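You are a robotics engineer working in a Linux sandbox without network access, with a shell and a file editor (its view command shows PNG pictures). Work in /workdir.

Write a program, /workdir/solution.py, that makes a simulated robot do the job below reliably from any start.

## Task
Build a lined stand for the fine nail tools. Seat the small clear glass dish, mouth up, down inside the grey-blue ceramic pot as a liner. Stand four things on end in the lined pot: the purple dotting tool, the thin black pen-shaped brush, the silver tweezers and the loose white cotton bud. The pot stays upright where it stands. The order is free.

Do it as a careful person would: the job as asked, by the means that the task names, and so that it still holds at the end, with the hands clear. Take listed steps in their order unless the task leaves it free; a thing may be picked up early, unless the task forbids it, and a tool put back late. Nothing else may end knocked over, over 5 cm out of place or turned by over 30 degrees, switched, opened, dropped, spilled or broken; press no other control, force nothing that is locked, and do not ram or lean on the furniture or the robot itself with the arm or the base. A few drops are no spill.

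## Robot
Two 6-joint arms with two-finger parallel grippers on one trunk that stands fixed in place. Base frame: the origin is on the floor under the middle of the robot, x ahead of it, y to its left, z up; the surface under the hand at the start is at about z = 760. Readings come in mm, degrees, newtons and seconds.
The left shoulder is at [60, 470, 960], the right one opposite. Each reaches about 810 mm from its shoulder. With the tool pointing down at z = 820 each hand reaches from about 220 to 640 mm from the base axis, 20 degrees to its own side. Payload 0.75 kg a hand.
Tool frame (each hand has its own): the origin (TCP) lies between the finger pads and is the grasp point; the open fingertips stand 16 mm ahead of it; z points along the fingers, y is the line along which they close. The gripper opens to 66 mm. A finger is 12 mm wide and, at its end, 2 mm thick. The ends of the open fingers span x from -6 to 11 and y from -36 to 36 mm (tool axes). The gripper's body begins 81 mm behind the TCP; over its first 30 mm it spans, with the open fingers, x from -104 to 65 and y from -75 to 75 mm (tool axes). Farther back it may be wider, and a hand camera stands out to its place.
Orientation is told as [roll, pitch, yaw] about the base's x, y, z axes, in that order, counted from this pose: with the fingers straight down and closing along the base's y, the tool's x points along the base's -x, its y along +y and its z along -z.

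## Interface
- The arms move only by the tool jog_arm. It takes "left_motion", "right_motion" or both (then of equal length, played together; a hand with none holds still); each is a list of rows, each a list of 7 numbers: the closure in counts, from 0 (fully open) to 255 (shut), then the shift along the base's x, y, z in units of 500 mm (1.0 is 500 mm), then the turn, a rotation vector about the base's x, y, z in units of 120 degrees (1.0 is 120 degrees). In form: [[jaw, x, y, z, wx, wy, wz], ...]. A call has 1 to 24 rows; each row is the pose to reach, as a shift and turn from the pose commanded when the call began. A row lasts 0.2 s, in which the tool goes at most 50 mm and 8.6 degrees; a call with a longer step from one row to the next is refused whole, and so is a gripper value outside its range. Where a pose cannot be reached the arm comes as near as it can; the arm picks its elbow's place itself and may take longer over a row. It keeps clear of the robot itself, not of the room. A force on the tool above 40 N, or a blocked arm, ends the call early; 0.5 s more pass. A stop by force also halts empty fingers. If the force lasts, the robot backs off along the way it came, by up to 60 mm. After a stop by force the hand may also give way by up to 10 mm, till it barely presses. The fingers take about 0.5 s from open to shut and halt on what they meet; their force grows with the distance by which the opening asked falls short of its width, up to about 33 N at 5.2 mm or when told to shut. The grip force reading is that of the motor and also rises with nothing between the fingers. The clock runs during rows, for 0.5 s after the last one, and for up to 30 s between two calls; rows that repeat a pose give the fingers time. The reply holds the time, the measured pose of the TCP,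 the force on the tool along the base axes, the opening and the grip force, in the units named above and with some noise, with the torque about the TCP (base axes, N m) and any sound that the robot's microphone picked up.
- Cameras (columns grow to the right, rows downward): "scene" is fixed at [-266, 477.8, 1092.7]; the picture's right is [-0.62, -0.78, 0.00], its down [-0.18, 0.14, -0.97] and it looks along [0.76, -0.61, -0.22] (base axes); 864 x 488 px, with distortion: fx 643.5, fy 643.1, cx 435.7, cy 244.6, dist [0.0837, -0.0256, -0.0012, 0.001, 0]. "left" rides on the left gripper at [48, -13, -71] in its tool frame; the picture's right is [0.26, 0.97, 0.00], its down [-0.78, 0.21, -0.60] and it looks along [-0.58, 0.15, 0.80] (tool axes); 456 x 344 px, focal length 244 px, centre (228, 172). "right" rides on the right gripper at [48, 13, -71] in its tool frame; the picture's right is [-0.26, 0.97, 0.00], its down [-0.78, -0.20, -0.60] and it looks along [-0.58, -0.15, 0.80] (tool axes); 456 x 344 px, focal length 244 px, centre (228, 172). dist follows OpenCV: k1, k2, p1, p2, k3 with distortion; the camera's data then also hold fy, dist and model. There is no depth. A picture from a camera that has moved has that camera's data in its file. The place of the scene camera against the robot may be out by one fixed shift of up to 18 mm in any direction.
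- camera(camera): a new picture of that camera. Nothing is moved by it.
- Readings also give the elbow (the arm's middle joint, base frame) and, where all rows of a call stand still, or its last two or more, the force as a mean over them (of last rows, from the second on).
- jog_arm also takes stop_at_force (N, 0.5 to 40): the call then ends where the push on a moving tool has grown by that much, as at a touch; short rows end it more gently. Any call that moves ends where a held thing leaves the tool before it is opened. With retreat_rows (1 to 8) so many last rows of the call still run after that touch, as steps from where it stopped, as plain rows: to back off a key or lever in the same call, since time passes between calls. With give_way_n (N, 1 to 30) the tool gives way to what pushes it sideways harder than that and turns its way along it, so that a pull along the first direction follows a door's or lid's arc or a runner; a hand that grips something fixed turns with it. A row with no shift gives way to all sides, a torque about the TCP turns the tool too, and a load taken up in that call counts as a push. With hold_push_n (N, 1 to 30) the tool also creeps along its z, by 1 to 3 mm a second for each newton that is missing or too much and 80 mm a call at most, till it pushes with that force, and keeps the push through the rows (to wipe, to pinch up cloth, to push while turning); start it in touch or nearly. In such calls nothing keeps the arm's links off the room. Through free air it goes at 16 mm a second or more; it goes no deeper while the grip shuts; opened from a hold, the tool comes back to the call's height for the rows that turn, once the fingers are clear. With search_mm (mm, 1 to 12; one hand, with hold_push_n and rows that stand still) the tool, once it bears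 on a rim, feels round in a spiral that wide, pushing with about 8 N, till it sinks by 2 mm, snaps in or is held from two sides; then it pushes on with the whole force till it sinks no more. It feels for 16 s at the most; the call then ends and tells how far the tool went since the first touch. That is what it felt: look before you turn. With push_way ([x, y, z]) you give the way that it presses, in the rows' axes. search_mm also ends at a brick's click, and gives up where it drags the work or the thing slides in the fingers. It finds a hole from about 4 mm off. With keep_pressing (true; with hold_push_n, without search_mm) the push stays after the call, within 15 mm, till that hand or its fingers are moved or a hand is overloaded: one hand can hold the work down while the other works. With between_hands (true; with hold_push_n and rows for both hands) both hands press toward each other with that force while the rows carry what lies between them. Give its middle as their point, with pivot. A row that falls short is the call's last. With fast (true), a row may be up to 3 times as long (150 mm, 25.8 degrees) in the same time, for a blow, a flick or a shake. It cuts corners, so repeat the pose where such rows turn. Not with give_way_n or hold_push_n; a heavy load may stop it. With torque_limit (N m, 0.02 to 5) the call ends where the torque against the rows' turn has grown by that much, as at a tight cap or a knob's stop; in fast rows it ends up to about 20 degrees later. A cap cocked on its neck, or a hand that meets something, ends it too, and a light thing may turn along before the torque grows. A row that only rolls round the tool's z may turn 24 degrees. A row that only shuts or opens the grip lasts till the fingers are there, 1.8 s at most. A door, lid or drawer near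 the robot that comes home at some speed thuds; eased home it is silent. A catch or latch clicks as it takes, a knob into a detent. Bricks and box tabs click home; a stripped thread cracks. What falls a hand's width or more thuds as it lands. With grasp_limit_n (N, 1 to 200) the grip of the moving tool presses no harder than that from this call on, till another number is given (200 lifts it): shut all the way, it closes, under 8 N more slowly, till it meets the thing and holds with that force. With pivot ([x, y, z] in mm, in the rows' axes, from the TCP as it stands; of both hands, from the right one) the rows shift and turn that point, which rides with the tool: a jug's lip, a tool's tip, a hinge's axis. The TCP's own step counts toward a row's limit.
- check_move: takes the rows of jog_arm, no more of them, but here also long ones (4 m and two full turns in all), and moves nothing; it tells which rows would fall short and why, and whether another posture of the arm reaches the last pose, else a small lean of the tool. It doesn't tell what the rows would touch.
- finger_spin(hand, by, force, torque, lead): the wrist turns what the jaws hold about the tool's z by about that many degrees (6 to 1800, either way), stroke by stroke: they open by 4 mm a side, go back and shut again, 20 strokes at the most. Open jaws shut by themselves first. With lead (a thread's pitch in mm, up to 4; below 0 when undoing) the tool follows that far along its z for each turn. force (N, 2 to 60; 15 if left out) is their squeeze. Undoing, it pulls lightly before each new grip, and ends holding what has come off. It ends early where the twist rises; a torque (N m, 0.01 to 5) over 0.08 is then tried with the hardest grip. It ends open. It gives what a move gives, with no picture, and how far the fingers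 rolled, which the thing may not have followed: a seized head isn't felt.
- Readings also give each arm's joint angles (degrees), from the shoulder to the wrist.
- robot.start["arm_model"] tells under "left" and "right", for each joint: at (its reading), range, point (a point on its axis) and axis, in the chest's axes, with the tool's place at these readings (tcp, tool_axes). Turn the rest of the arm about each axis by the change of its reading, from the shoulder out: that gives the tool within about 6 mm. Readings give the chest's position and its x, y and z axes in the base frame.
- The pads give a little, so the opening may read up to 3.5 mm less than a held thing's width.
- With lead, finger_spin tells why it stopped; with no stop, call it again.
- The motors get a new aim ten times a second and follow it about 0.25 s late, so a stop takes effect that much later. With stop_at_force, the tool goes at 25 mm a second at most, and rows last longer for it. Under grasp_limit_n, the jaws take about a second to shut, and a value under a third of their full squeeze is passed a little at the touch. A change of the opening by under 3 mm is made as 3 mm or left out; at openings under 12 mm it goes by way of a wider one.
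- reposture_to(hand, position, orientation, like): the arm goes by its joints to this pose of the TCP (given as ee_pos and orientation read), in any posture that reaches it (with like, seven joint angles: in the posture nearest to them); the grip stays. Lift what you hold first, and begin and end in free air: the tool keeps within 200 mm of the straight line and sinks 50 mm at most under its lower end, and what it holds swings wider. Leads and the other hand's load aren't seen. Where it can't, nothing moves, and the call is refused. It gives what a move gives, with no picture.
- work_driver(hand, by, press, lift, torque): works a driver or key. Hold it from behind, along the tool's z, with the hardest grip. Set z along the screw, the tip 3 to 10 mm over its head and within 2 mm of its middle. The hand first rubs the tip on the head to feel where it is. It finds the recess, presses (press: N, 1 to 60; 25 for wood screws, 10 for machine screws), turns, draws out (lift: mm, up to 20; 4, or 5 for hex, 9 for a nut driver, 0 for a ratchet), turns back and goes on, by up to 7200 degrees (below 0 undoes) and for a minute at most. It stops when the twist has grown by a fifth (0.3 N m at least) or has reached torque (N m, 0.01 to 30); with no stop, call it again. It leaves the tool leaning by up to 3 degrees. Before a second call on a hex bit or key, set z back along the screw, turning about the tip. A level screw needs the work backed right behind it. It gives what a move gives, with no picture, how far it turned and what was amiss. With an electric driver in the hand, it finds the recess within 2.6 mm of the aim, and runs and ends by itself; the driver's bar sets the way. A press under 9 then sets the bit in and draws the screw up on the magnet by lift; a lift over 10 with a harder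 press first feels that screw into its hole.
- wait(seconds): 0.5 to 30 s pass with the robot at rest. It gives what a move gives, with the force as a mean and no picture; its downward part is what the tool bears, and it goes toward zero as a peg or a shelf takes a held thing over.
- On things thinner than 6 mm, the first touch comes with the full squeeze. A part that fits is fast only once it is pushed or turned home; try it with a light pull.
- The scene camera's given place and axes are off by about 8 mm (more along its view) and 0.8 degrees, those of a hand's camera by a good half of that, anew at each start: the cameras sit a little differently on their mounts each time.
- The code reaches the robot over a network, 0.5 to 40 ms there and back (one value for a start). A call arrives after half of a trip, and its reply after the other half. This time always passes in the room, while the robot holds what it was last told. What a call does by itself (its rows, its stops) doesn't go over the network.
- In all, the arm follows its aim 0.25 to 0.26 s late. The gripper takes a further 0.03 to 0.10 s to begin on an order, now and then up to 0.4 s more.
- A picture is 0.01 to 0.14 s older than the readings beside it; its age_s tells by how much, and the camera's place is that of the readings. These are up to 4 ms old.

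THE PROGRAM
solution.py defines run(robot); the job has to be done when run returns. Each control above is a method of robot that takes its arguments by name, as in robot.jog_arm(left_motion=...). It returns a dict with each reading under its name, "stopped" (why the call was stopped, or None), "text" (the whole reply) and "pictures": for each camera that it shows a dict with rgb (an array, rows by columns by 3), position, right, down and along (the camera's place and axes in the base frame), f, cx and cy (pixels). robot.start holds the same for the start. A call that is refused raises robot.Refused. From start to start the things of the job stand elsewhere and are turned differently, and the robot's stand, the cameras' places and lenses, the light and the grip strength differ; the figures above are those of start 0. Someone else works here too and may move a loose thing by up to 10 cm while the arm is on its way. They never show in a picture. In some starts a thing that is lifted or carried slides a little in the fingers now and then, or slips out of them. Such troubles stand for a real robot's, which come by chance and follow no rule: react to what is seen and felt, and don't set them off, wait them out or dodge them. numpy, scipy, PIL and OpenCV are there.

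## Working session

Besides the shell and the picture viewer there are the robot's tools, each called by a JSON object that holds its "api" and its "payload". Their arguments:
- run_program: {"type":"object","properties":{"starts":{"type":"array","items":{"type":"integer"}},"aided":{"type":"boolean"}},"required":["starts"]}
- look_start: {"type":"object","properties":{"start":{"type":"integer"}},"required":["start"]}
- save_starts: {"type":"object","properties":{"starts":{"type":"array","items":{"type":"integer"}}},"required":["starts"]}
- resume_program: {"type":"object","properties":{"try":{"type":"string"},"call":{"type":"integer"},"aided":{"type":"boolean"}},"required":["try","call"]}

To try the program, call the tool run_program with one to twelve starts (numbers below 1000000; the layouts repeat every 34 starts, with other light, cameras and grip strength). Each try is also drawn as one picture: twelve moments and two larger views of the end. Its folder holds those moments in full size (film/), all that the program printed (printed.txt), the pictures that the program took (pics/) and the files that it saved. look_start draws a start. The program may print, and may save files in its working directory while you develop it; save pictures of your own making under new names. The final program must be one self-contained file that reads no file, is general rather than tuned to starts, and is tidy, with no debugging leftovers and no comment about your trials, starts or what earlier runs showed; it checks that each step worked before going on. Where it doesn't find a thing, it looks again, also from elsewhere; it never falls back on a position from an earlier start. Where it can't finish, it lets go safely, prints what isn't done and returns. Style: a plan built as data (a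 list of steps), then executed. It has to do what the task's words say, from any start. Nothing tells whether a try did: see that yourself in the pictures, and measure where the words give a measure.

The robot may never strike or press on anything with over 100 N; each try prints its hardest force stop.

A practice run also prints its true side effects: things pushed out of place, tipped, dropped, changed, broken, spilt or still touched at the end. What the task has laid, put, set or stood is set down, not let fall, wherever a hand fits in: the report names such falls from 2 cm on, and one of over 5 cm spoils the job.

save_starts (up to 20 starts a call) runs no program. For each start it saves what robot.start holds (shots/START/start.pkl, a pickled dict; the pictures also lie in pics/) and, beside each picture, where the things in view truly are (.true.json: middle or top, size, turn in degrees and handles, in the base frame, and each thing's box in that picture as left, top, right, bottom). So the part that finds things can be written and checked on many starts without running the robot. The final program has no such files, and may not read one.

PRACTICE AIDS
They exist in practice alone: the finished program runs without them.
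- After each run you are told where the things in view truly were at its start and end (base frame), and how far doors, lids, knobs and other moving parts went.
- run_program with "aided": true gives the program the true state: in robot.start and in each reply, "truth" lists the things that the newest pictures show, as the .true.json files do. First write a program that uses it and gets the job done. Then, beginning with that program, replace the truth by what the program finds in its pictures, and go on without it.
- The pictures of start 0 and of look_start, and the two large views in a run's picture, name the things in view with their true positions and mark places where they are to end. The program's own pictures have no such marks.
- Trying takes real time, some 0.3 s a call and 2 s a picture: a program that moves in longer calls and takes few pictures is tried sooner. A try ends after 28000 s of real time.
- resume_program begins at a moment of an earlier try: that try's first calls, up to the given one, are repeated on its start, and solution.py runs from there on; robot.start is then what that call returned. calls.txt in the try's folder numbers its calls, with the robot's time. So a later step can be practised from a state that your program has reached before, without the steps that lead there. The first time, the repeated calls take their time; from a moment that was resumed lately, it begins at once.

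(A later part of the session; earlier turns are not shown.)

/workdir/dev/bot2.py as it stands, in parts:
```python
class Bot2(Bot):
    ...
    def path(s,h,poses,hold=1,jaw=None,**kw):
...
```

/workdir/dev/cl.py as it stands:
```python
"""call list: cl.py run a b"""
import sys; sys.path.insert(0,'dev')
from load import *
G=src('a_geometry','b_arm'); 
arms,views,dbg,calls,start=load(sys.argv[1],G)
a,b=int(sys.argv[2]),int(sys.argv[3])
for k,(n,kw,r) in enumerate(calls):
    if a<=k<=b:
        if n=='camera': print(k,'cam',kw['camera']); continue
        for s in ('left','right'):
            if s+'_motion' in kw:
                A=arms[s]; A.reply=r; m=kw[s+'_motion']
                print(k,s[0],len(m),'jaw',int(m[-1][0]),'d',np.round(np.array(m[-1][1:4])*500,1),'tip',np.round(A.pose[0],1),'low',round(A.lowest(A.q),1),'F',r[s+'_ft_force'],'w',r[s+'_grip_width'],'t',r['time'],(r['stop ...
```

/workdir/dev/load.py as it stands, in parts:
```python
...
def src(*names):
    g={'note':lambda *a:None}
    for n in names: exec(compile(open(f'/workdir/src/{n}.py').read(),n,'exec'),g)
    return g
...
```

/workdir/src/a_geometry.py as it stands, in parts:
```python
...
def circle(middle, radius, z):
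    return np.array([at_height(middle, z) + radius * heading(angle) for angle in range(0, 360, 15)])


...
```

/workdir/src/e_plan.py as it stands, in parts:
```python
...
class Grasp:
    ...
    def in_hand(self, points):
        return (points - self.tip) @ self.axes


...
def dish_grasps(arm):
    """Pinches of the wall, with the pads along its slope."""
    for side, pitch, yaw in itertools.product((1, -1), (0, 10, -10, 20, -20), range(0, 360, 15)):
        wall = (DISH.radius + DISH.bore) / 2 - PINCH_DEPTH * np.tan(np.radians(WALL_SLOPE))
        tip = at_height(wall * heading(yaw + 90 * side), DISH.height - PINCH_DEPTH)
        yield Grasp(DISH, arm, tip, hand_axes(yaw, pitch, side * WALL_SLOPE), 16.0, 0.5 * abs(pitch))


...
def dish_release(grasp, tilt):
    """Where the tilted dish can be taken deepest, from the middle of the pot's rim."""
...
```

View /workdir/dev/m0.png

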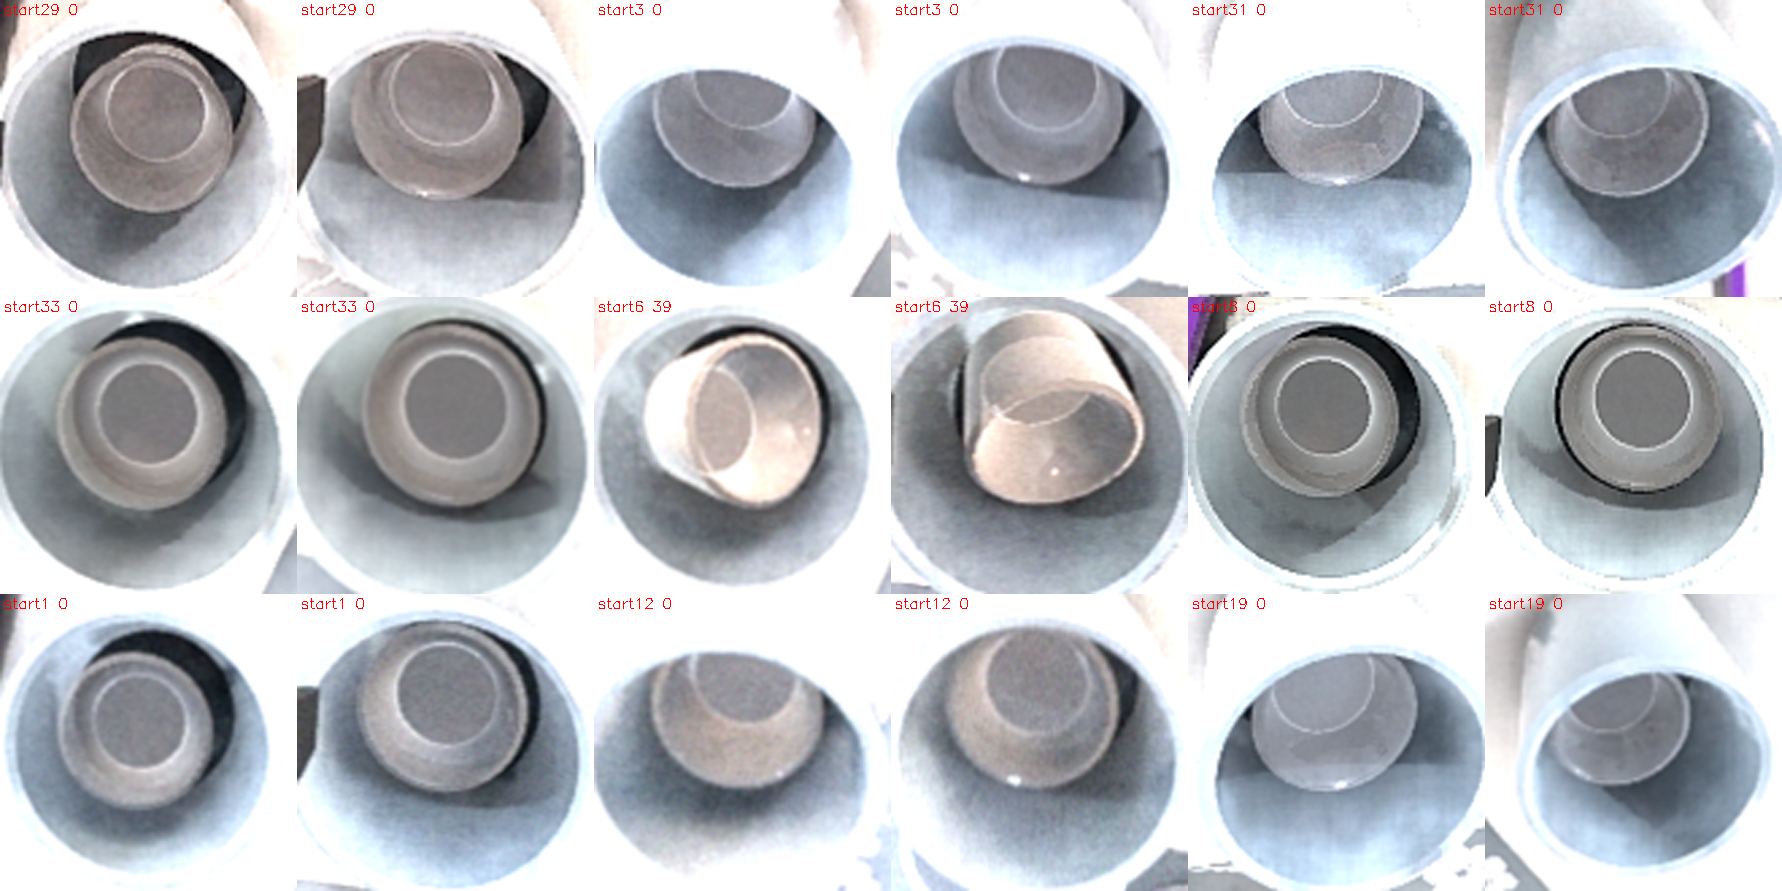

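```bash
cd /workdir && python3 -c "import mujoco" 2>&1 | tail -1; python3 dev/tl.py runs/009_start33 | sed -n '1p;5p;7p'; python3 dev/tl.py runs/009_start31 | tail -1;  python3 dev/cl.py runs/009_start33 154 161 | cut -c1-125; python3 dev/cl.py runs/009_start31 238 242 | cut -c1-125; python3 dev/cl.py runs/009_start33 188 201 | cut -c1-125; python3 - <<'E'
import sys; sys.path.insert(0,'/workdir/dev')
from load import *
G=src('a_geometry','b_arm','c_calib','d_find','e_plan'); globals().update({k:v for k,v in G.items() if k[0]!='_'})
for g in dish_grasps(None):
    if abs(g.axes[1,0])<1e-6 and g.axes[0,0]<0 and g.tip[1]>0:
        o=[]
        for tilt in (18,22,26,30,34):
            tip,axes=dish_release(g,tilt); base=g.in_hand(circle([0,0],17,0))@axes.T+tip; low=base[base[:,2].argmin()]
            o.append(f"{tilt}: out {tip[1]:.1f} d {-tip[2]:.0f} low {low[1]:.1f} fall {low[2]+64:.0f}")
        print(round(np.degrees(np.arcsin(g.axes[2,0]))),' | '.join(o))
E
```

```text
tool pot 3:453,144,795/0 200:456,140,795/0
decal tweezers 3:402,-180,765/2 180:400,-182,787/0 186:454,108,907/85 188:452,106,906/86 190:463,153,926/88 196:464,146,837/88 200:471,145,819/56 236:474,145,822/63 240:471,145,820/58
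stops [(160, '(right hand): the force on the tool passed its limit ')]
stops [(242, '(left hand): the force on the tool passed its limit a')]
154 r 1 jaw 166 d [0. 0. 0.] tip [ 401.9 -188.   788.4] low 786.5 F [2.3, 0.8, 5.1] w 23.0 t 275.9 
155 cam right
156 r 4 jaw 166 d [  0.2   3.7 -10.8] tip [ 398.6 -184.1  777. ] low 775.0 F [-2.6, -1.9, 4.4] w 23.0 t 277.3 
157 r 3 jaw 166 d [ 6.6  2.  -6. ] tip [ 402.5 -183.3  770.3] low 768.4 F [-10.6, -6.3, 5.9] w 23.0 t 278.5 
158 r 4 jaw 166 d [ -5.7  -3.4 -14. ] tip [ 402.1 -183.3  763.4] low 761.4 F [2.7, -2.7, 13.2] w 23.4 t 279.8 
159 r 1 jaw 166 d [1.2 0.7 4.1] tip [ 402.1 -183.3  763.5] low 761.5 F [1.3, -2.0, 10.1] w 23.8 t 280.5 
160 r 3 jaw 255 d [0. 0. 0.] tip [ 398.6 -182.8  763.4] low 761.4 F [-6.7, -2.2, 1.3] w 3.1 t 281.3 stopped in row 1 (right h
161 r 3 jaw 212 d [0. 0. 0.] tip [ 398.2 -182.9  763.4] low 761.5 F [-5.4, -2.9, 0.9] w 11.3 t 282.5 
238 l 5 jaw 173 d [  0.1  -7.  -15.9] tip [387.4 171.3 778.8] low 776.9 F [-9.1, 6.5, 4.6] w 21.0 t 402.4 
239 l 4 jaw 173 d [  0.6  -0.2 -10.8] tip [388.5 170.6 768.2] low 766.3 F [-9.4, 7.0, 5.9] w 21.0 t 403.8 
240 l 3 jaw 173 d [ -4.6   3.2 -11.7] tip [387.7 170.5 762.1] low 760.2 F [1.2, 1.0, 13.4] w 21.2 t 404.9 
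241 l 1 jaw 173 d [-0.3 -0.2  2.8] tip [387.7 170.5 762.2] low 760.2 F [5.5, -1.0, 10.2] w 21.4 t 405.6 
242 l 3 jaw 255 d [0. 0. 0.] tip [385.3 170.1 761.9] low 760.0 F [-8.1, 4.1, 0.8] w 13.7 t 406.4 stopped in row 1 (left hand)
188 cam left
189 r 5 jaw 255 d [ 9.  48.5 -2.9] tip [462.  151.4 930.2] low 900.6 F [-14.5, -15.7, 3.3] w 0.8 t 330.1 
190 cam left
191 r 2 jaw 255 d [  1.4 -10.3   3.5] tip [459.4 144.4 906.5] low 878.4 F [16.7, 17.8, -8.8] w 0.8 t 331.1 
192 r 2 jaw 255 d [  3.8  -1.1 -23.5] tip [463.4 144.3 910.2] low 878.8 F [5.2, 6.4, 1.6] w 0.8 t 332.1 
193 r 9 jaw 255 d [  0.6   0.  -40.9] tip [465.1 143.  876.7] low 845.8 F [1.6, 0.3, 4.7] w 0.8 t 334.4 
194 r 7 jaw 255 d [  0.7   3.2 -20.3] tip [463.1 144.8 849.5] low 819.2 F [-12.2, -13.5, 7.8] w 0.8 t 336.3 
195 r 3 jaw 255 d [-0.5 -0.  -8.8] tip [462.8 144.8 841.7] low 811.5 F [-11.7, -12.4, 7.1] w 0.8 t 337.6 
196 cam left
197 r 3 jaw 177 d [0. 0. 0.] tip [461.3 145.8 842.1] low 811.2 F [-13.2, -12.3, 6.7] w 19.9 t 338.9 
198 r 7 jaw 177 d [ -5.3 -45.8  27.1] tip [455.5 100.2 846.5] low 818.3 F [13.5, 14.3, -9.6] w 19.9 t 340.9 
199 r 6 jaw 177 d [-11.7   9.4  70.7] tip [448.7 107.1 909.1] low 881.9 F [-0.9, 0.4, -7.7] w 19.9 t 342.6 
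200 cam left
201 l 17 jaw 0 d [-15.3 211.8  84.4] tip [ 300.   408.6 1024.7] low 1024.4 F [-0.6, -1.5, -9.8] w 65.9 t 346.7 
0 18: out 16.0 d 12 low -11.6 fall 23 | 22: out 15.5 d 16 low -10.1 fall 17 | 26: out 15.0 d 24 low -8.3 fall 8 | 30: out 14.0 d 25 low -7.0 fall 5 | 34: out 13.5 d 21 low -5.1 fall 7
```

```bash
cd /workdir; ls; wc -l src/*.py dev/*.py; cat src/a_geometry.py src/b_arm.py
```

```text
dev
pics
runs
shots
solution.py
src
start0
   197 src/a_geometry.py
   199 src/b_arm.py
    97 src/c_calib.py
   220 src/d_find.py
   324 src/e_plan.py
    60 src/e_watch.py
   335 src/f_job.py
    70 dev/ba.py
    36 dev/base.py
    35 dev/bot2.py
    24 dev/chk1.py
     9 dev/chk2.py
    17 dev/chk3.py
    20 dev/chk4.py
    38 dev/chk5.py
    23 dev/chk6.py
    25 dev/chk7.py
    15 dev/chk8.py
    13 dev/cl.py
    19 dev/crops.py
    10 dev/df.py
    23 dev/dishfit.py
    14 dev/fitq.py
    21 dev/hm.py
    21 dev/hv.py
    23 dev/kin.py
    12 dev/li.py
    50 dev/load.py
    11 dev/mask.py
     9 dev/mont.py
    40 dev/plans.py
    31 dev/pnp0.py
    43 dev/rec.py
    30 dev/sm.py
    37 dev/t1.py
    48 dev/t2.py
    13 dev/tab.py
    26 dev/tl.py
  2238 total
import functools
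import itertools
from dataclasses import dataclass

import cv2
import numpy as np
from scipy import ndimage
from scipy.optimize import minimize
from scipy.spatial.distance import cdist
from scipy.spatial.transform import Rotation

# ------------------------------------------------------------------------------------------
# Dimensions (mm and degrees).  The "hand frame" has the tool's axes and its origin in the
# middle of the fingertips' ends.
# ------------------------------------------------------------------------------------------
TABLE = 760.0
MAT = TABLE + 1.0
FULL_OPENING = 66.0
TIP_WIDTH = 11.0
TIP_IN_TOOL = np.array([2.5, 0.0, 16.0])
DOWN = np.diag([-1.0, 1.0, -1.0])  # tool axes at orientation [0, 0, 0]
UP = np.array([0.0, 0.0, 1.0])
# Sections of a finger: distance behind the tip, from x, to x, inner y, outer y.
FINGER = np.array([[0, -5.5, 5.5, 0, 1.2], [50, -23.5, 18, 2, 23.5], [70, -30, 29, 4, 28],
                   [97, -30, 29, 4, 29]])
# Boxes round the rest of the hand: x, y and z ranges.
HAND_BOXES = [((-32, 24), (-76, 76), (-128, -96)), ((-108, -55), (-24, 24), (-150, -104)),
              ((30, 64), (-26, 26), (-128, -92)), ((-45, 40), (-45, 45), (-235, -128))]


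class Trouble(Exception):
    """A step did not work; the text says why."""


def unit(v):
    return np.asarray(v, float) / np.linalg.norm(v)


def turn(vector):
    """The rotation matrix of a rotation vector in degrees."""
    return cv2.Rodrigues(np.radians(np.asarray(vector, float)))[0]


def turn_vector(matrix):
    return Rotation.from_matrix(matrix).as_rotvec(degrees=True)


def about_x(angle):
    return turn([angle, 0, 0])


def about_y(angle):
    return turn([0, angle, 0])


def about_z(angle):
    return turn([0, 0, angle])


def heading(angle):
    return np.array([np.cos(np.radians(angle)), np.sin(np.radians(angle)), 0.0])


def bearing(vector):
    return np.degrees(np.arctan2(vector[1], vector[0]))


def at_height(point, z):
    return np.array([point[0], point[1], z], float)


def hand_axes(yaw, pitch=0.0, roll=0.0):
    """Fingers down, camera on the side opposite to `yaw`; a positive pitch lifts the camera."""
    return about_z(yaw) @ DOWN @ about_x(roll) @ about_y(pitch)


def finger_points(opening, sign, step=6.0):
    """Points on the outline of one finger, in the hand frame."""
    back = np.r_[np.arange(0, FINGER[-1, 0], step), FINGER[:, 0]]
    x0, x1, inner, outer = (np.interp(back, FINGER[:, 0], FINGER[:, k]) for k in range(1, 5))
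    return np.vstack([np.c_[x0 + (x1 - x0) * share, sign * (y + opening / 2), -back]
                      for share in np.linspace(0, 1, 5) for y in (inner, outer)])


def finger_parts(tip, axes, opening):
    """Both fingers in the room, as convex bodies."""
    fingers = [finger_points(opening, sign) for sign in (1, -1)]
    return [tip + points[way * (points[:, 2] + FINGER[1, 0]) >= 0] @ axes.T for points in fingers for way in (1, -1)]


@functools.lru_cache(maxsize=64)
def hand_points(opening):
    """Points on the whole hand, in the hand frame."""
    body = [point for box in HAND_BOXES for point in
            itertools.product(*(np.linspace(low, high, int((high - low) / 25) + 2) for low, high in box))]
    return np.vstack([finger_points(opening, 1), finger_points(opening, -1), body])


def circle(middle, radius, z):
    return np.array([at_height(middle, z) + radius * heading(angle) for angle in range(0, 360, 15)])


# ------------------------------------------------------------------------------------------
# An arm's kinematics
# ------------------------------------------------------------------------------------------
class Chain:
    """A six-joint arm as its motors read it, and the correction that gives its true pose.

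    The correction holds joint offsets (6), the base's shift (3) and turn (3), and the
    camera's shift (3) and turn (3) on its mount.
    """
    SPREAD = np.r_[1.5, 1.2, 1.2, 3, 2.5, 3, 8, 8, 6, [0.3] * 3, [5] * 3, [0.5] * 3]
    LINK_TO_TOOL = np.array([[0.0, 0, 1], [0, 1, 0], [-1, 0, 0]])

    def __init__(self, model, chest):
        _, shoulder, _, elbow, _, wrist, _ = np.array(model["point"])
        self.side = np.sign(model["axis"][0][2])
        self.shoulder = shoulder + chest
        self.upper = np.linalg.norm(elbow - shoulder)
        self.fore = np.linalg.norm(wrist - elbow)
        self.hand = np.linalg.norm(model["tcp"] - wrist)
        slope = np.degrees(np.arcsin((elbow - shoulder)[2] / self.upper))
        lean = (90 - slope) * np.sign((elbow - shoulder)[:2] @ (wrist - shoulder)[:2])
        self.kink = lean - model["at"][1]
        self.limits = np.delete(model["range"], 2, 0)
        self.correction = np.zeros(len(self.SPREAD))
        self.mount = None            # the camera's place and axes in the tool frame
        self.tip_in_camera = None

    def forward(self, q):
        waist = about_z(self.side * q[0])
        fore = waist @ about_y(q[1] + q[2] - 90)
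        axes = (fore @ about_x(self.side * q[3]) @ about_y(q[4]) @ about_x(self.side * q[5])
                @ self.LINK_TO_TOOL)
        upper = waist @ about_y(q[1] + self.kink - 90)
        return (self.shoulder + upper[:, 0] * self.upper + fore[:, 0] * self.fore
                + axes[:, 2] * self.hand), axes

    def inverse(self, position, axes):
        """Joint angles for a tool pose; the arm is left stretched where it is too short."""
        wrist = position - axes[:, 2] * self.hand - self.shoulder
        span = np.linalg.norm(wrist)
        bend = [np.degrees(np.arccos(np.clip((a * a + span * span - b * b) / (2 * a * span), -1, 1)))
                for a, b in ((self.upper, self.fore), (self.fore, self.upper))]
        shoulder = 90 - self.kink - np.degrees(np.arcsin(wrist[2] / span)) - bend[0]
        elbow = sum(bend) + self.kink
        rest = ((about_z(bearing(wrist)) @ about_y(shoulder + elbow - 90)).T @ axes
                @ self.LINK_TO_TOOL.T)
        roll, pitch, spin = np.degrees([np.arctan2(rest[1, 0], -rest[2, 0]),
                                        np.arccos(np.clip(rest[0, 0], -1, 1)),
                                        np.arctan2(rest[0, 1], rest[0, 2])])
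        return np.array([self.side * bearing(wrist), shoulder, elbow, self.side * roll, pitch,
                         self.side * spin])

    def true_tool(self, q, correction):
        position, axes = self.forward(q + correction[:6])
        base = turn(correction[9:12])
        return self.shoulder + correction[6:9] + base @ (position - self.shoulder), base @ axes

    def true_mount(self, correction):
        return self.mount[0] + correction[12:15], turn(correction[15:18]) @ self.mount[1]

    def camera(self, q, correction=None):
        correction = self.correction if correction is None else correction
        position, axes = self.true_tool(q, correction)
        place, view_axes = self.true_mount(correction)
        return position + axes @ place, axes @ view_axes

    def tip_offset(self):
        if self.tip_in_camera is None:
            return TIP_IN_TOOL
        place, view_axes = self.true_mount(self.correction)
        return place + view_axes @ self.tip_in_camera

    def pose(self, q):
        """The true hand frame at these joint readings."""
        position, axes = self.true_tool(q, self.correction)
        return position + axes @ self.tip_offset(), axes

    def solve(self, tip, axes):
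        """The joint readings at which the hand frame truly has this pose."""
        base = turn(self.correction[9:12])
        position = tip - axes @ self.tip_offset() - self.correction[6:9] - self.shoulder
        return self.inverse(self.shoulder + base.T @ position, base.T @ axes) - self.correction[:6]

    def ease(self, q):
        """How many degrees a posture keeps from limits, a stretched arm and a straight wrist."""
        return min((q - self.limits[:, 0]).min() - 4, (self.limits[:, 1] - q).min() - 4,
                   q[2] - self.kink - 14, q[4] - 16)

    def outline(self, q):
        """Points on the open hand and round the forearm."""
        tip, axes = self.pose(q)
        wrist = tip - axes[:, 2] * (self.hand + TIP_IN_TOOL[2])
        elbow = self.shoulder + (about_z(self.side * q[0]) @ about_y(q[1] + self.kink - 90))[:, 0] * self.upper
        forearm = np.linspace(wrist, elbow, 8)[:, None] + 40 * np.vstack([np.eye(3), -np.eye(3)])
        return np.vstack([tip + hand_points(FULL_OPENING)[::3] @ axes.T, *forearm])
# ------------------------------------------------------------------------------------------
# Pictures
# ------------------------------------------------------------------------------------------
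class View:
    """A hand camera's picture, placed by the arm's latest correction."""

    def __init__(self, chain, picture, opening):
        self.chain, self.rgb, self.opening = chain, np.asarray(picture["rgb"]), opening
        self.shade = np.log(self.rgb.mean(axis=2, dtype=np.float32) + 8)
        self.focal = picture["f"]
        self.centre = np.array([picture["cx"], picture["cy"]]) - 0.5
        axes = np.c_[picture["right"], picture["down"], picture["along"]] @ chain.mount[1].T
        self.q = chain.inverse(picture["position"] - axes @ chain.mount[0], axes)
        self.place()

    def place(self):
        self.origin, self.axes = self.chain.camera(self.q)
        self.free = np.pad(np.ones(np.subtract(self.shade.shape, 4), np.uint8), 2)
        if self.chain.tip_in_camera is not None:
            self.free = self.without(finger_parts(*self.chain.pose(self.q), self.opening))

    def without(self, bodies):
        """The free pixels that none of these convex bodies covers."""
        free = self.free.copy()
        for points in bodies:
            points = points[(points - self.origin) @ self.axes[:, 2] > 8]
            if len(points) > 2:
                hull = cv2.convexHull(np.round(self.project(points)).astype(np.int32))
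                cv2.fillConvexPoly(free, hull, 0)
                cv2.polylines(free, [hull], True, 0, 6)
        return free

    def project(self, points):
        local = (points - self.origin) @ self.axes
        return self.centre + self.focal * local[..., :2] / np.maximum(local[..., 2:], 1.0)

    def rays(self, pixels):
        flat = (np.asarray(pixels, float) - self.centre) / self.focal
        return np.concatenate([flat, np.ones_like(flat[..., :1])], -1)

    def sample(self, image, points, interpolation=cv2.INTER_LINEAR):
        """The image's values at a two-dimensional array of points in the room."""
        pixels = self.project(points).astype(np.float32)
        return cv2.remap(image, pixels[..., 0], pixels[..., 1], interpolation,
                         borderMode=cv2.BORDER_REPLICATE)

    def shows(self, points, hidden=()):
        return self.sample(self.without(hidden), points, cv2.INTER_NEAREST) > 0

    def weight(self, points, hidden=()):
        """How well the picture shows these points of a level plane: about 1 from 250 mm above."""
        offset = (points - self.origin).astype(np.float32)
        square = np.sum(offset ** 2, axis=-1)
        return self.shows(points, hidden) * np.minimum((250 * offset[..., 2] / square) ** 2, 2)


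# ------------------------------------------------------------------------------------------
# Moving an arm
# ------------------------------------------------------------------------------------------
class Arm:
    """Moves one arm in terms of its true hand frame, allowing for sag and friction."""
    PLAY = np.array([0.1, 1.55, 0.7, 0.1, 0.0, 0.0])  # lost motion of a joint that turns back
    STILL = np.array([0.06, 0.07, 0.09, 0.25, 0.2, 0.5])

    def __init__(self, robot, name, reply):
        self.robot, self.name = robot, name
        self.reply = reply               # the latest readings, shared by both arms
        self.chain = Chain(robot.start["arm_model"][name], robot.start["chest position"])
        self.jaw = 0.0
        self.load = np.zeros((0, 3))     # points of what is held, in the hand frame
        self.forget_command()

    def forget_command(self):
        self.command = self.q
        self.way = np.zeros(6)

    def read_pose(self):
        angles = self.reply[self.name + "_orientation"]
        return (np.array(self.reply[self.name + "_ee_pos"]),
                Rotation.from_euler("xyz", angles, degrees=True).as_matrix() @ DOWN)

    @property
    def q(self):
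        return self.chain.inverse(*self.read_pose())

    @property
    def pose(self):
        return self.chain.pose(self.q)

    @property
    def opening(self):
        return self.reply[self.name + "_grip_width"]

    def look(self):
        picture = self.robot.camera(camera=self.name)["pictures"][self.name]
        if self.chain.mount is None:
            position, axes = self.read_pose()
            view_axes = np.c_[picture["right"], picture["down"], picture["along"]]
            self.chain.mount = (axes.T @ (picture["position"] - position),
                                Rotation.from_matrix(axes.T @ view_axes).as_matrix())
        return View(self.chain, picture, self.opening)

    def send(self, commands):
        """Plays joint commands as rows of jog_arm."""
        poses = [self.chain.forward(self.command)]
        steps = []
        for start, end in zip([self.command] + commands, commands):
            goal = self.chain.forward(end)
            count = int(max(np.linalg.norm(goal[0] - poses[-1][0]) / 46,
                            np.linalg.norm(turn_vector(goal[1] @ poses[-1][1].T)) / 8.0)) + 1
            for k in range(1, count + 1):
                steps.append(start + (end - start) * k / count)
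                poses.append(self.chain.forward(steps[-1]))
        for first in range(0, len(steps), 20):
            position, axes = poses[first]
            rows = [[float(v) for v in (self.jaw, *((p - position) / 500), *(turn_vector(a @ axes.T) / 120))]
                    for p, a in poses[first + 1:first + 21]]
            self.reply.update(self.robot.jog_arm(**{self.name + "_motion": rows}))
            self.command = steps[first + len(rows) - 1]
            if self.reply["stopped"]:
                self.forget_command()
                raise Trouble(f"the {self.name} arm was stopped: {self.reply['stopped']}")

    def follow(self, path):
        """Goes through these joint readings, leading each joint by its present lag."""
        previous = self.q
        lead = self.command - previous
        commands = []
        for q in path:
            moving = np.abs(q - previous) > self.STILL
            way = np.where(moving, np.sign(q - previous), self.way)
            lead = lead + (way - self.way) * self.PLAY / 2
            previous = np.where(moving, q, previous)
            self.way = way
            commands.append(previous + lead)
        self.send(commands + commands[-1:])

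    def straight(self, start, tip, axes, step):
        """Joint readings along a straight line from a pose."""
        swing = turn_vector(axes @ start[1].T)
        count = int(max(np.linalg.norm(tip - start[0]) / step, np.linalg.norm(swing) / 5)) + 1
        return [self.chain.solve(start[0] + (tip - start[0]) * k / count, turn(swing * k / count) @ start[1])
                for k in range(1, count + 1)]

    def slide(self, tip, axes, step=15.0):
        self.follow(self.straight(self.pose, tip, axes, step))

    def lower(self, tip, axes, stages):
        """Comes straight down by these heights over the pose; each makes up for the last one's error."""
        for height in (*stages, 0):
            self.slide(tip + height * UP, axes, step=5.0)

    def touch_down(self, tip, axes):
        """Comes down until the hand or its load rests lightly on the table."""
        self.lower(tip - 2.5 * UP, axes, (18, 9))
        self.send([self.command + self.q - self.chain.solve(tip - 2.5 * UP, axes)])

    def lowest(self, q):
        tip, axes = self.chain.pose(q)
        return tip[2] + (np.vstack([hand_points(round(self.opening)), self.load]) @ axes[2]).min()

    def raised(self, q, height):
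        """The posture lifted at the shoulder, if need be, until all is above this height."""
        q = q.copy()
        while self.lowest(q) < height:
            q[1] -= 0.3
        return q

    def way_up(self, q, height):
        """Postures straight up from this one, to that height or as far as the arm reaches."""
        tip, axes = self.chain.pose(q)
        rise = max(height - self.lowest(q), 0.0)
        path = self.straight((tip, axes), tip + rise * UP, axes, 25.0)
        return [q] + list(itertools.takewhile(lambda p: self.chain.ease(p) > -6, path))

    def travel(self, tip, axes, height):
        """Goes up, over everything lower than `height`, and down to a pose in free air."""
        goal = self.chain.solve(np.asarray(tip, float), axes)
        if self.chain.ease(goal) < -4:
            raise Trouble(f"the {self.name} hand cannot reach {np.round(tip)}")
        up, down = self.way_up(self.q, height), self.way_up(goal, height)[::-1]
        change = down[0] - up[-1]
        count = int(max(np.abs(change[:3]).max() / 4, np.linalg.norm(change[3:]) / 7)) + 1
        over = [self.raised(up[-1] + change * k / count, height) for k in range(count + 1)]
        self.follow(up[1:] + over + down)

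    @property
    def rest_pose(self):
        return self.chain.shoulder + [240, self.chain.side * 60, 60], DOWN

    def grip(self, opening):
        jaw = float(np.clip(255 * (1 - opening / FULL_OPENING), 0, 255))
        if jaw != self.jaw:
            self.jaw = jaw
            self.send([self.command] * 3)

    def look_still(self):
        self.send([self.command])
        return self.look()
```

```bash
cd /workdir; cat src/f_job.py
```

```text
# ------------------------------------------------------------------------------------------
# The steps of the job
# ------------------------------------------------------------------------------------------
# Poses of the left hand from which to take pictures, mirrored for the right one:
# x, y, z, yaw, pitch, roll.
OVERVIEWS = [(270, 200, 990, 0, 5, 0), (260, 60, 980, 0, 5, 0), (370, 130, 980, 0, 10, 0),
             (390, 40, 930, 10, -12, 0), (460, 170, 950, 60, -5, 0), (490, 130, 930, 125, -10, 0)]
SLANTED_VIEWS = [(470, 120, 930, -10, -35, 0), (480, 60, 930, 75, -40, 0), (400, 260, 930, -30, 0, 25)]
EMPTY = 0.35        # shut fingers that read less may hold nothing


class Job:
    def __init__(self, robot):
        reply = dict(robot.start)
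        self.arms = [Arm(robot, "left", reply), Arm(robot, "right", reply)]
        self.table = Table()
        self.grasp = None       # by which a thing is being held
        self.shifts = itertools.cycle([(0, 0), (15, 25), (-10, -20)])
        self.swings = itertools.cycle([25, -25, 45, -45])

    def other(self, arm):
        return self.arms[arm is self.arms[0]]

    def travel(self, arm, tip, axes):
        arm.travel(tip, axes, self.table.height)

    def park(self, arm):
        if np.linalg.norm(arm.pose[0] - arm.rest_pose[0]) > 30:
            self.travel(arm, *arm.rest_pose)

    # Looking
    def look_at(self, arm, target, yaw, slope, nearest, other=None):
        self.travel(arm, *plan_watching(arm, target, yaw, slope, nearest, self.table, other))
        arm.grip(FULL_OPENING)
        return arm.look_still()

    def tour(self, poses):
        """Each hand's pictures from these poses, which are shifted a little every time."""
        forward, outward = next(self.shifts)
        views = {}
        for arm in self.arms:
            self.park(self.other(arm))
            arm.grip(FULL_OPENING)
            side, views[arm] = arm.chain.side, []
            for x, y, z, yaw, pitch, roll in poses:
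                self.travel(arm, (x + forward, -side * (y + outward), z), hand_axes(side * yaw, pitch, side * roll))
                views[arm].append(arm.look_still())
        return views

    def survey(self):
        """Calibrates both arms on the patterned mat, and notes where everything lies."""
        tours = self.tour(OVERVIEWS + SLANTED_VIEWS)
        views = sum(tours.values(), [])
        for arm, own in tours.items():
            arm.chain.tip_in_camera = find_fingertips(own)
        for view in views:
            view.place()
        pairs = flat_matches(views)
        note("pairs", len(pairs))
        if len(pairs) < 15 or fit_corrections([arm.chain for arm in self.arms], views, pairs) > 0.6:
            raise Trouble("the pictures of the table do not agree")
        self.table.read(views)
        note("survey", [(thing.name, round(spot.score, 2)) for thing, spot in self.table.spots.items()])

    def search(self):
        note("SEARCH")
        self.table.read(sum(self.tour(OVERVIEWS).values(), []))

    def approach(self, thing):
        """Brings a hand just over the thing; two close looks must show it where it was believed to be."""
        for attempt in range(8):
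            if not {thing, POT} <= set(self.table.spots):
                self.search()
            believed = self.table.spots.pop(thing, None)
            if believed is None:
                raise Trouble(f"the {thing.name} was not found")
            grasp, direct = plan_grasp(thing, believed, self.arms, self.table)
            note("plan", thing.name, grasp.arm.name, grasp.cost, direct, grasp.tip, grasp.axes[2], grasp.opening)
            arm = grasp.arm
            self.park(self.other(arm))
            yaw = bearing(-grasp.pose(believed)[1][:, 0]) + (next(self.swings) if attempt else 0)
            view = self.look_at(arm, believed.middle, yaw, 75, 180)
            seen = self.table.find(thing, view, believed)
            mark("close", thing=thing.name, middle=believed.middle, angle=believed.angle)
            note("seen", seen and seen.score, seen and seen.gap(believed))
            if seen is None:
                continue
            self.table.spots[thing] = seen
            if seen.gap(believed) < 8:
                tip, axes = grasp.pose(seen)
                arm.grip(grasp.opening)
                self.travel(arm, tip + 28 * UP, axes)
                view = arm.look_still()
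                mark("hover", thing=thing.name, middle=seen.middle, angle=seen.angle)
                if is_there(thing, seen, view):
                    return grasp, direct
                note("GONE")
        raise Trouble(f"the {thing.name} could not be made out")

    # Taking and putting down
    def check_grip(self):
        if self.grasp.arm.opening < self.grasp.thing.grip[0]:
            raise Trouble(f"the {self.grasp.thing.name} is not in the fingers as it should be")

    def let_go(self, opening):
        arm, self.grasp = self.grasp.arm, None
        arm.load = np.zeros((0, 3))
        arm.grip(opening)

    def pick(self, thing):
        grasp, direct = self.approach(thing)
        arm, spot = grasp.arm, self.table.spots[thing]
        tip, axes = grasp.pose(spot)
        if thing is DISH:
            arm.lower(tip, axes, (16, 8))
        else:
            arm.touch_down(tip, axes)
        note("down", arm.pose[0] - tip, arm.reply[arm.name + "_ft_force"])
        arm.grip(0)
        note("gripped", arm.opening, arm.reply[arm.name + "_gripper_force"], arm.pose[0] - tip, arm.reply[arm.name + "_ft_force"])
        peek(arm)
        if not thing.grip[0] < arm.opening < thing.grip[1]:
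            raise Trouble(f"the fingers did not close on the {thing.name} as they should")
        self.grasp, arm.load = grasp, (thing_points(thing, self.table.spots.pop(thing)) - tip) @ axes
        arm.slide(tip + 30 * UP, axes, step=10)
        peek(arm)
        self.check_grip()
        return direct

    def put_down(self):
        grasp, arm = self.grasp, self.grasp.arm
        spot = plan_put_down(grasp, self.arms, self.table)
        note("put down", spot.middle, spot.angle)
        tip, axes = grasp.pose(spot)
        self.park(self.other(arm))
        self.travel(arm, tip + 30 * UP, axes)
        arm.touch_down(tip, axes)
        self.let_go(grasp.opening)
        self.table.spots[grasp.thing] = spot
        arm.slide(tip + 40 * UP, axes, step=10)

    def fetch(self, thing):
        """Takes the thing up, by way of another place where it can't go straight to the pot."""
        for _ in range(3):
            if self.pick(thing):
                return self.grasp
            self.put_down()
        raise Trouble(f"no hand can take the {thing.name} to the pot")

    def recover(self):
        """Sets down what is held and brings both hands clear."""
        for arm in self.arms:
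            arm.forget_command()
        if self.grasp and "left the tool" in (self.grasp.arm.reply.get("stopped") or ""):
            self.let_go(10)
        if self.grasp:
            self.put_down()
        for arm in self.arms:
            if arm.jaw == 255:
                arm.grip(arm.opening + 8)
        for arm in sorted(self.arms, key=lambda one: -one.pose[0][2]):
            self.park(arm)

    # Working at the pot
    def watch_pot(self, poses, level, yaw, slope):
        """Posts the free hand's camera on the pot; tells whether it stands where it was."""
        holder = self.grasp.arm
        outline = np.vstack([holder.chain.outline(holder.chain.solve(*pose)) for pose in poses])
        believed, views = self.table.spots[POT], []
        for swing, steeper in ((0, 0), (30, 15), (-30, 25)):
            views.append(self.look_at(self.other(holder), at_height(believed.middle, level), yaw + swing,
                                      slope + steeper, 220, outline))
            seen = find_vessel(POT, views, around(believed, 130))
            mark("pot", middle=believed.middle)
            note("pot", seen.middle - believed.middle, seen.score)
            if seen.gap(believed) < 7:
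                return True
        if seen.score < POT.least_score:
            raise Trouble("the pot is not to be seen")
        self.table.spots[POT] = seen
        self.park(self.other(holder))
        return False

    def line(self):
        """Lowers the tilted dish into the pot as deep as the fingers go, and lets it settle."""
        arm = self.fetch(DISH).arm
        for _ in range(3):
            cost, pose = plan_lining(self.grasp, self.table)
            if cost == np.inf:
                raise Trouble("the pot is out of reach")
            tip, axes = pose
            above = at_height(tip, RIM + 52)
            beside = above + 90 * unit(at_height(arm.chain.shoulder - above, 0))
            self.travel(arm, beside, axes)
            if self.watch_pot([(point, axes) for point in (beside, above, tip)], RIM, -50 * arm.chain.side, 45):
                break
        else:
            raise Trouble("the pot does not keep its place")
        peek(arm)
        arm.slide(above, axes)
        peek(arm), peek(self.other(arm))
        arm.lower(tip, axes, RIM - tip[2] + np.array([42, 32, 22, 8, -6]))
        note("in", arm.pose[0] - tip, tip[2] - RIM, arm.opening)
        peek(arm)
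        self.check_grip()
        if arm.pose[0][2] > tip[2] + 6:
            raise Trouble("the dish does not go into the pot")
        self.let_go(9)
        arm.slide(above, axes, step=6)
        self.park(self.other(arm))
        self.check_liner(arm)

    def make_sure_gone(self, thing):
        """For a thing that was let go in the pot but can't be made out in there."""
        self.search()
        if thing in self.table.spots:
            raise Trouble(f"the {thing.name} is on the table, not in the pot")
        print(f"The {thing.name} is hard to see in the pot, but it is nowhere on the table.")

    def check_liner(self, arm):
        yaw = bearing(self.table.pot - arm.chain.shoulder)
        views = [self.look_at(arm, at_height(self.table.pot, RIM - 30), yaw + swing, 80, 170) for swing in (-40, 40)]
        pot = find_vessel(POT, views, around(self.table.spots[POT], 100))
        dish = find_vessel(DISH, views, around(pot, 9), foot=POT_FLOOR)
        mark("liner", middle=self.table.pot)
        note("liner", pot.middle - self.table.pot, pot.score, dish.middle - pot.middle, dish.score)
        if pot.score < POT.least_score:
            del self.table.spots[POT]
            raise Trouble("the pot is not to be seen")
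        self.table.spots[POT] = pot
        if dish.score < 0.3:
            self.make_sure_gone(DISH)
        self.table.liner_offset = at_height(dish.middle - pot.middle, 0)
        self.table.wanted.remove(DISH)

    def stand(self, rod):
        """Turns the rod upright, measures how it hangs, lowers it into the liner and lets go."""
        arm, held = self.fetch(rod).arm, Held.by(self.grasp)
        watcher = self.other(arm)
        for _ in range(3):
            yaw = self.bearing_for(rod, held)
            poses = standing_poses(rod, held, self.table, yaw)
            self.travel(arm, *poses[0])
            if self.watch_pot(poses, RIM + 45, yaw - 90 * arm.chain.side, 30):
                break
        else:
            raise Trouble("the pot does not keep its place")
        for _ in range(3):
            views, places = [], []
            for pose in poses[:2]:
                arm.slide(*pose)
                views.append(watcher.look())
                places.append(arm.pose)
            self.check_grip()
            seen, score = measure_held(rod, held, views, places)
            mark("held", thing=rod.name, arm=arm.name, foot=held.foot, way=held.way)
            note("held", yaw, seen.foot - held.foot, np.degrees(np.arcsin(np.cross(held.way, seen.way)[1])), score, arm.opening)
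            if score < 8:
                if arm.opening < EMPTY:
                    raise Trouble(f"the {rod.name} is not to be seen in the fingers")
                break
            moved, held = np.linalg.norm(seen.foot - held.foot), seen
            yaw = self.bearing_for(rod, held, (yaw - 15, yaw, yaw + 15)) if moved > 8 else yaw
            poses = standing_poses(rod, held, self.table, yaw)
            if moved < 8:
                break
        else:
            raise Trouble(f"the {rod.name} does not keep still in the fingers")
        beside, over, (tip, axes) = poses
        if (tip + axes @ held.foot)[2] > LINER_FLOOR + 25:
            raise Trouble(f"the {rod.name} is held too short to be set down")
        arm.slide(over[0], axes)
        arm.lower(tip, axes, (over[0][2] - tip[2] - 18, 30, 10))
        note("in", arm.pose[0] - tip, tip[2] + (axes @ held.foot)[2], arm.opening)
        peek(watcher)
        self.check_grip()
        self.let_go(20)
        arm.slide(tip - 45 * axes[:, 2], axes, step=8)
        arm.slide(*places[0])
        after = watcher.look()
        score = standing_score(rod, self.table.pot, after, views, finger_parts(*arm.pose, 20))
        mark("stands", thing=rod.name, arm=arm.name, middle=self.table.pot)
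        note("stands", score)
        self.table.standing.append(rod)
        self.park(watcher)
        if score < 5:
            self.make_sure_gone(rod)
        self.table.wanted.remove(rod)

    def bearing_for(self, rod, held, *yaws):
        cost, yaw = plan_standing(self.grasp.arm, rod, held, self.table, *yaws)
        if cost > 60:
            raise Trouble(f"the {rod.name} cannot be brought upright over the pot")
        return yaw


# What each step is to achieve, how, and whether the later steps depend on it.
PLAN = [
    ("look over the table", Job.survey, (), True),
    ("seat the glass dish in the pot", Job.line, (), True),
    ("stand the cotton bud in the pot", Job.stand, (BUD,), False),
    ("stand the tweezers in the pot", Job.stand, (TWEEZERS,), False),
    ("stand the brush in the pot", Job.stand, (BRUSH,), False),
    ("stand the dotting tool in the pot", Job.stand, (DOTTER,), False),
]
ATTEMPTS = 5


def run(robot):
    job = Job(robot)

    def attempt(action, *things):
        try:
            action(job, *things)
            return True
        except (Trouble, robot.Refused) as trouble:
            print(f"Trouble: {trouble}")
            return False

    def recover():
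        return any(attempt(Job.recover) for _ in range(3))

    left = []
    for number, (aim, action, things, needed) in enumerate(PLAN):
        done = attempt(action, *things)
        for _ in range(ATTEMPTS - 1):
            done = done or (recover() and attempt(action, *things))
        keep(job)
        if not done:
            left.append(aim)
            if not recover() or needed:
                left += [step[0] for step in PLAN[number + 1:]]
                break
    recover()
    print("Not done: " + "; ".join(left) if left else "Done: the lined pot holds all four things.")
```

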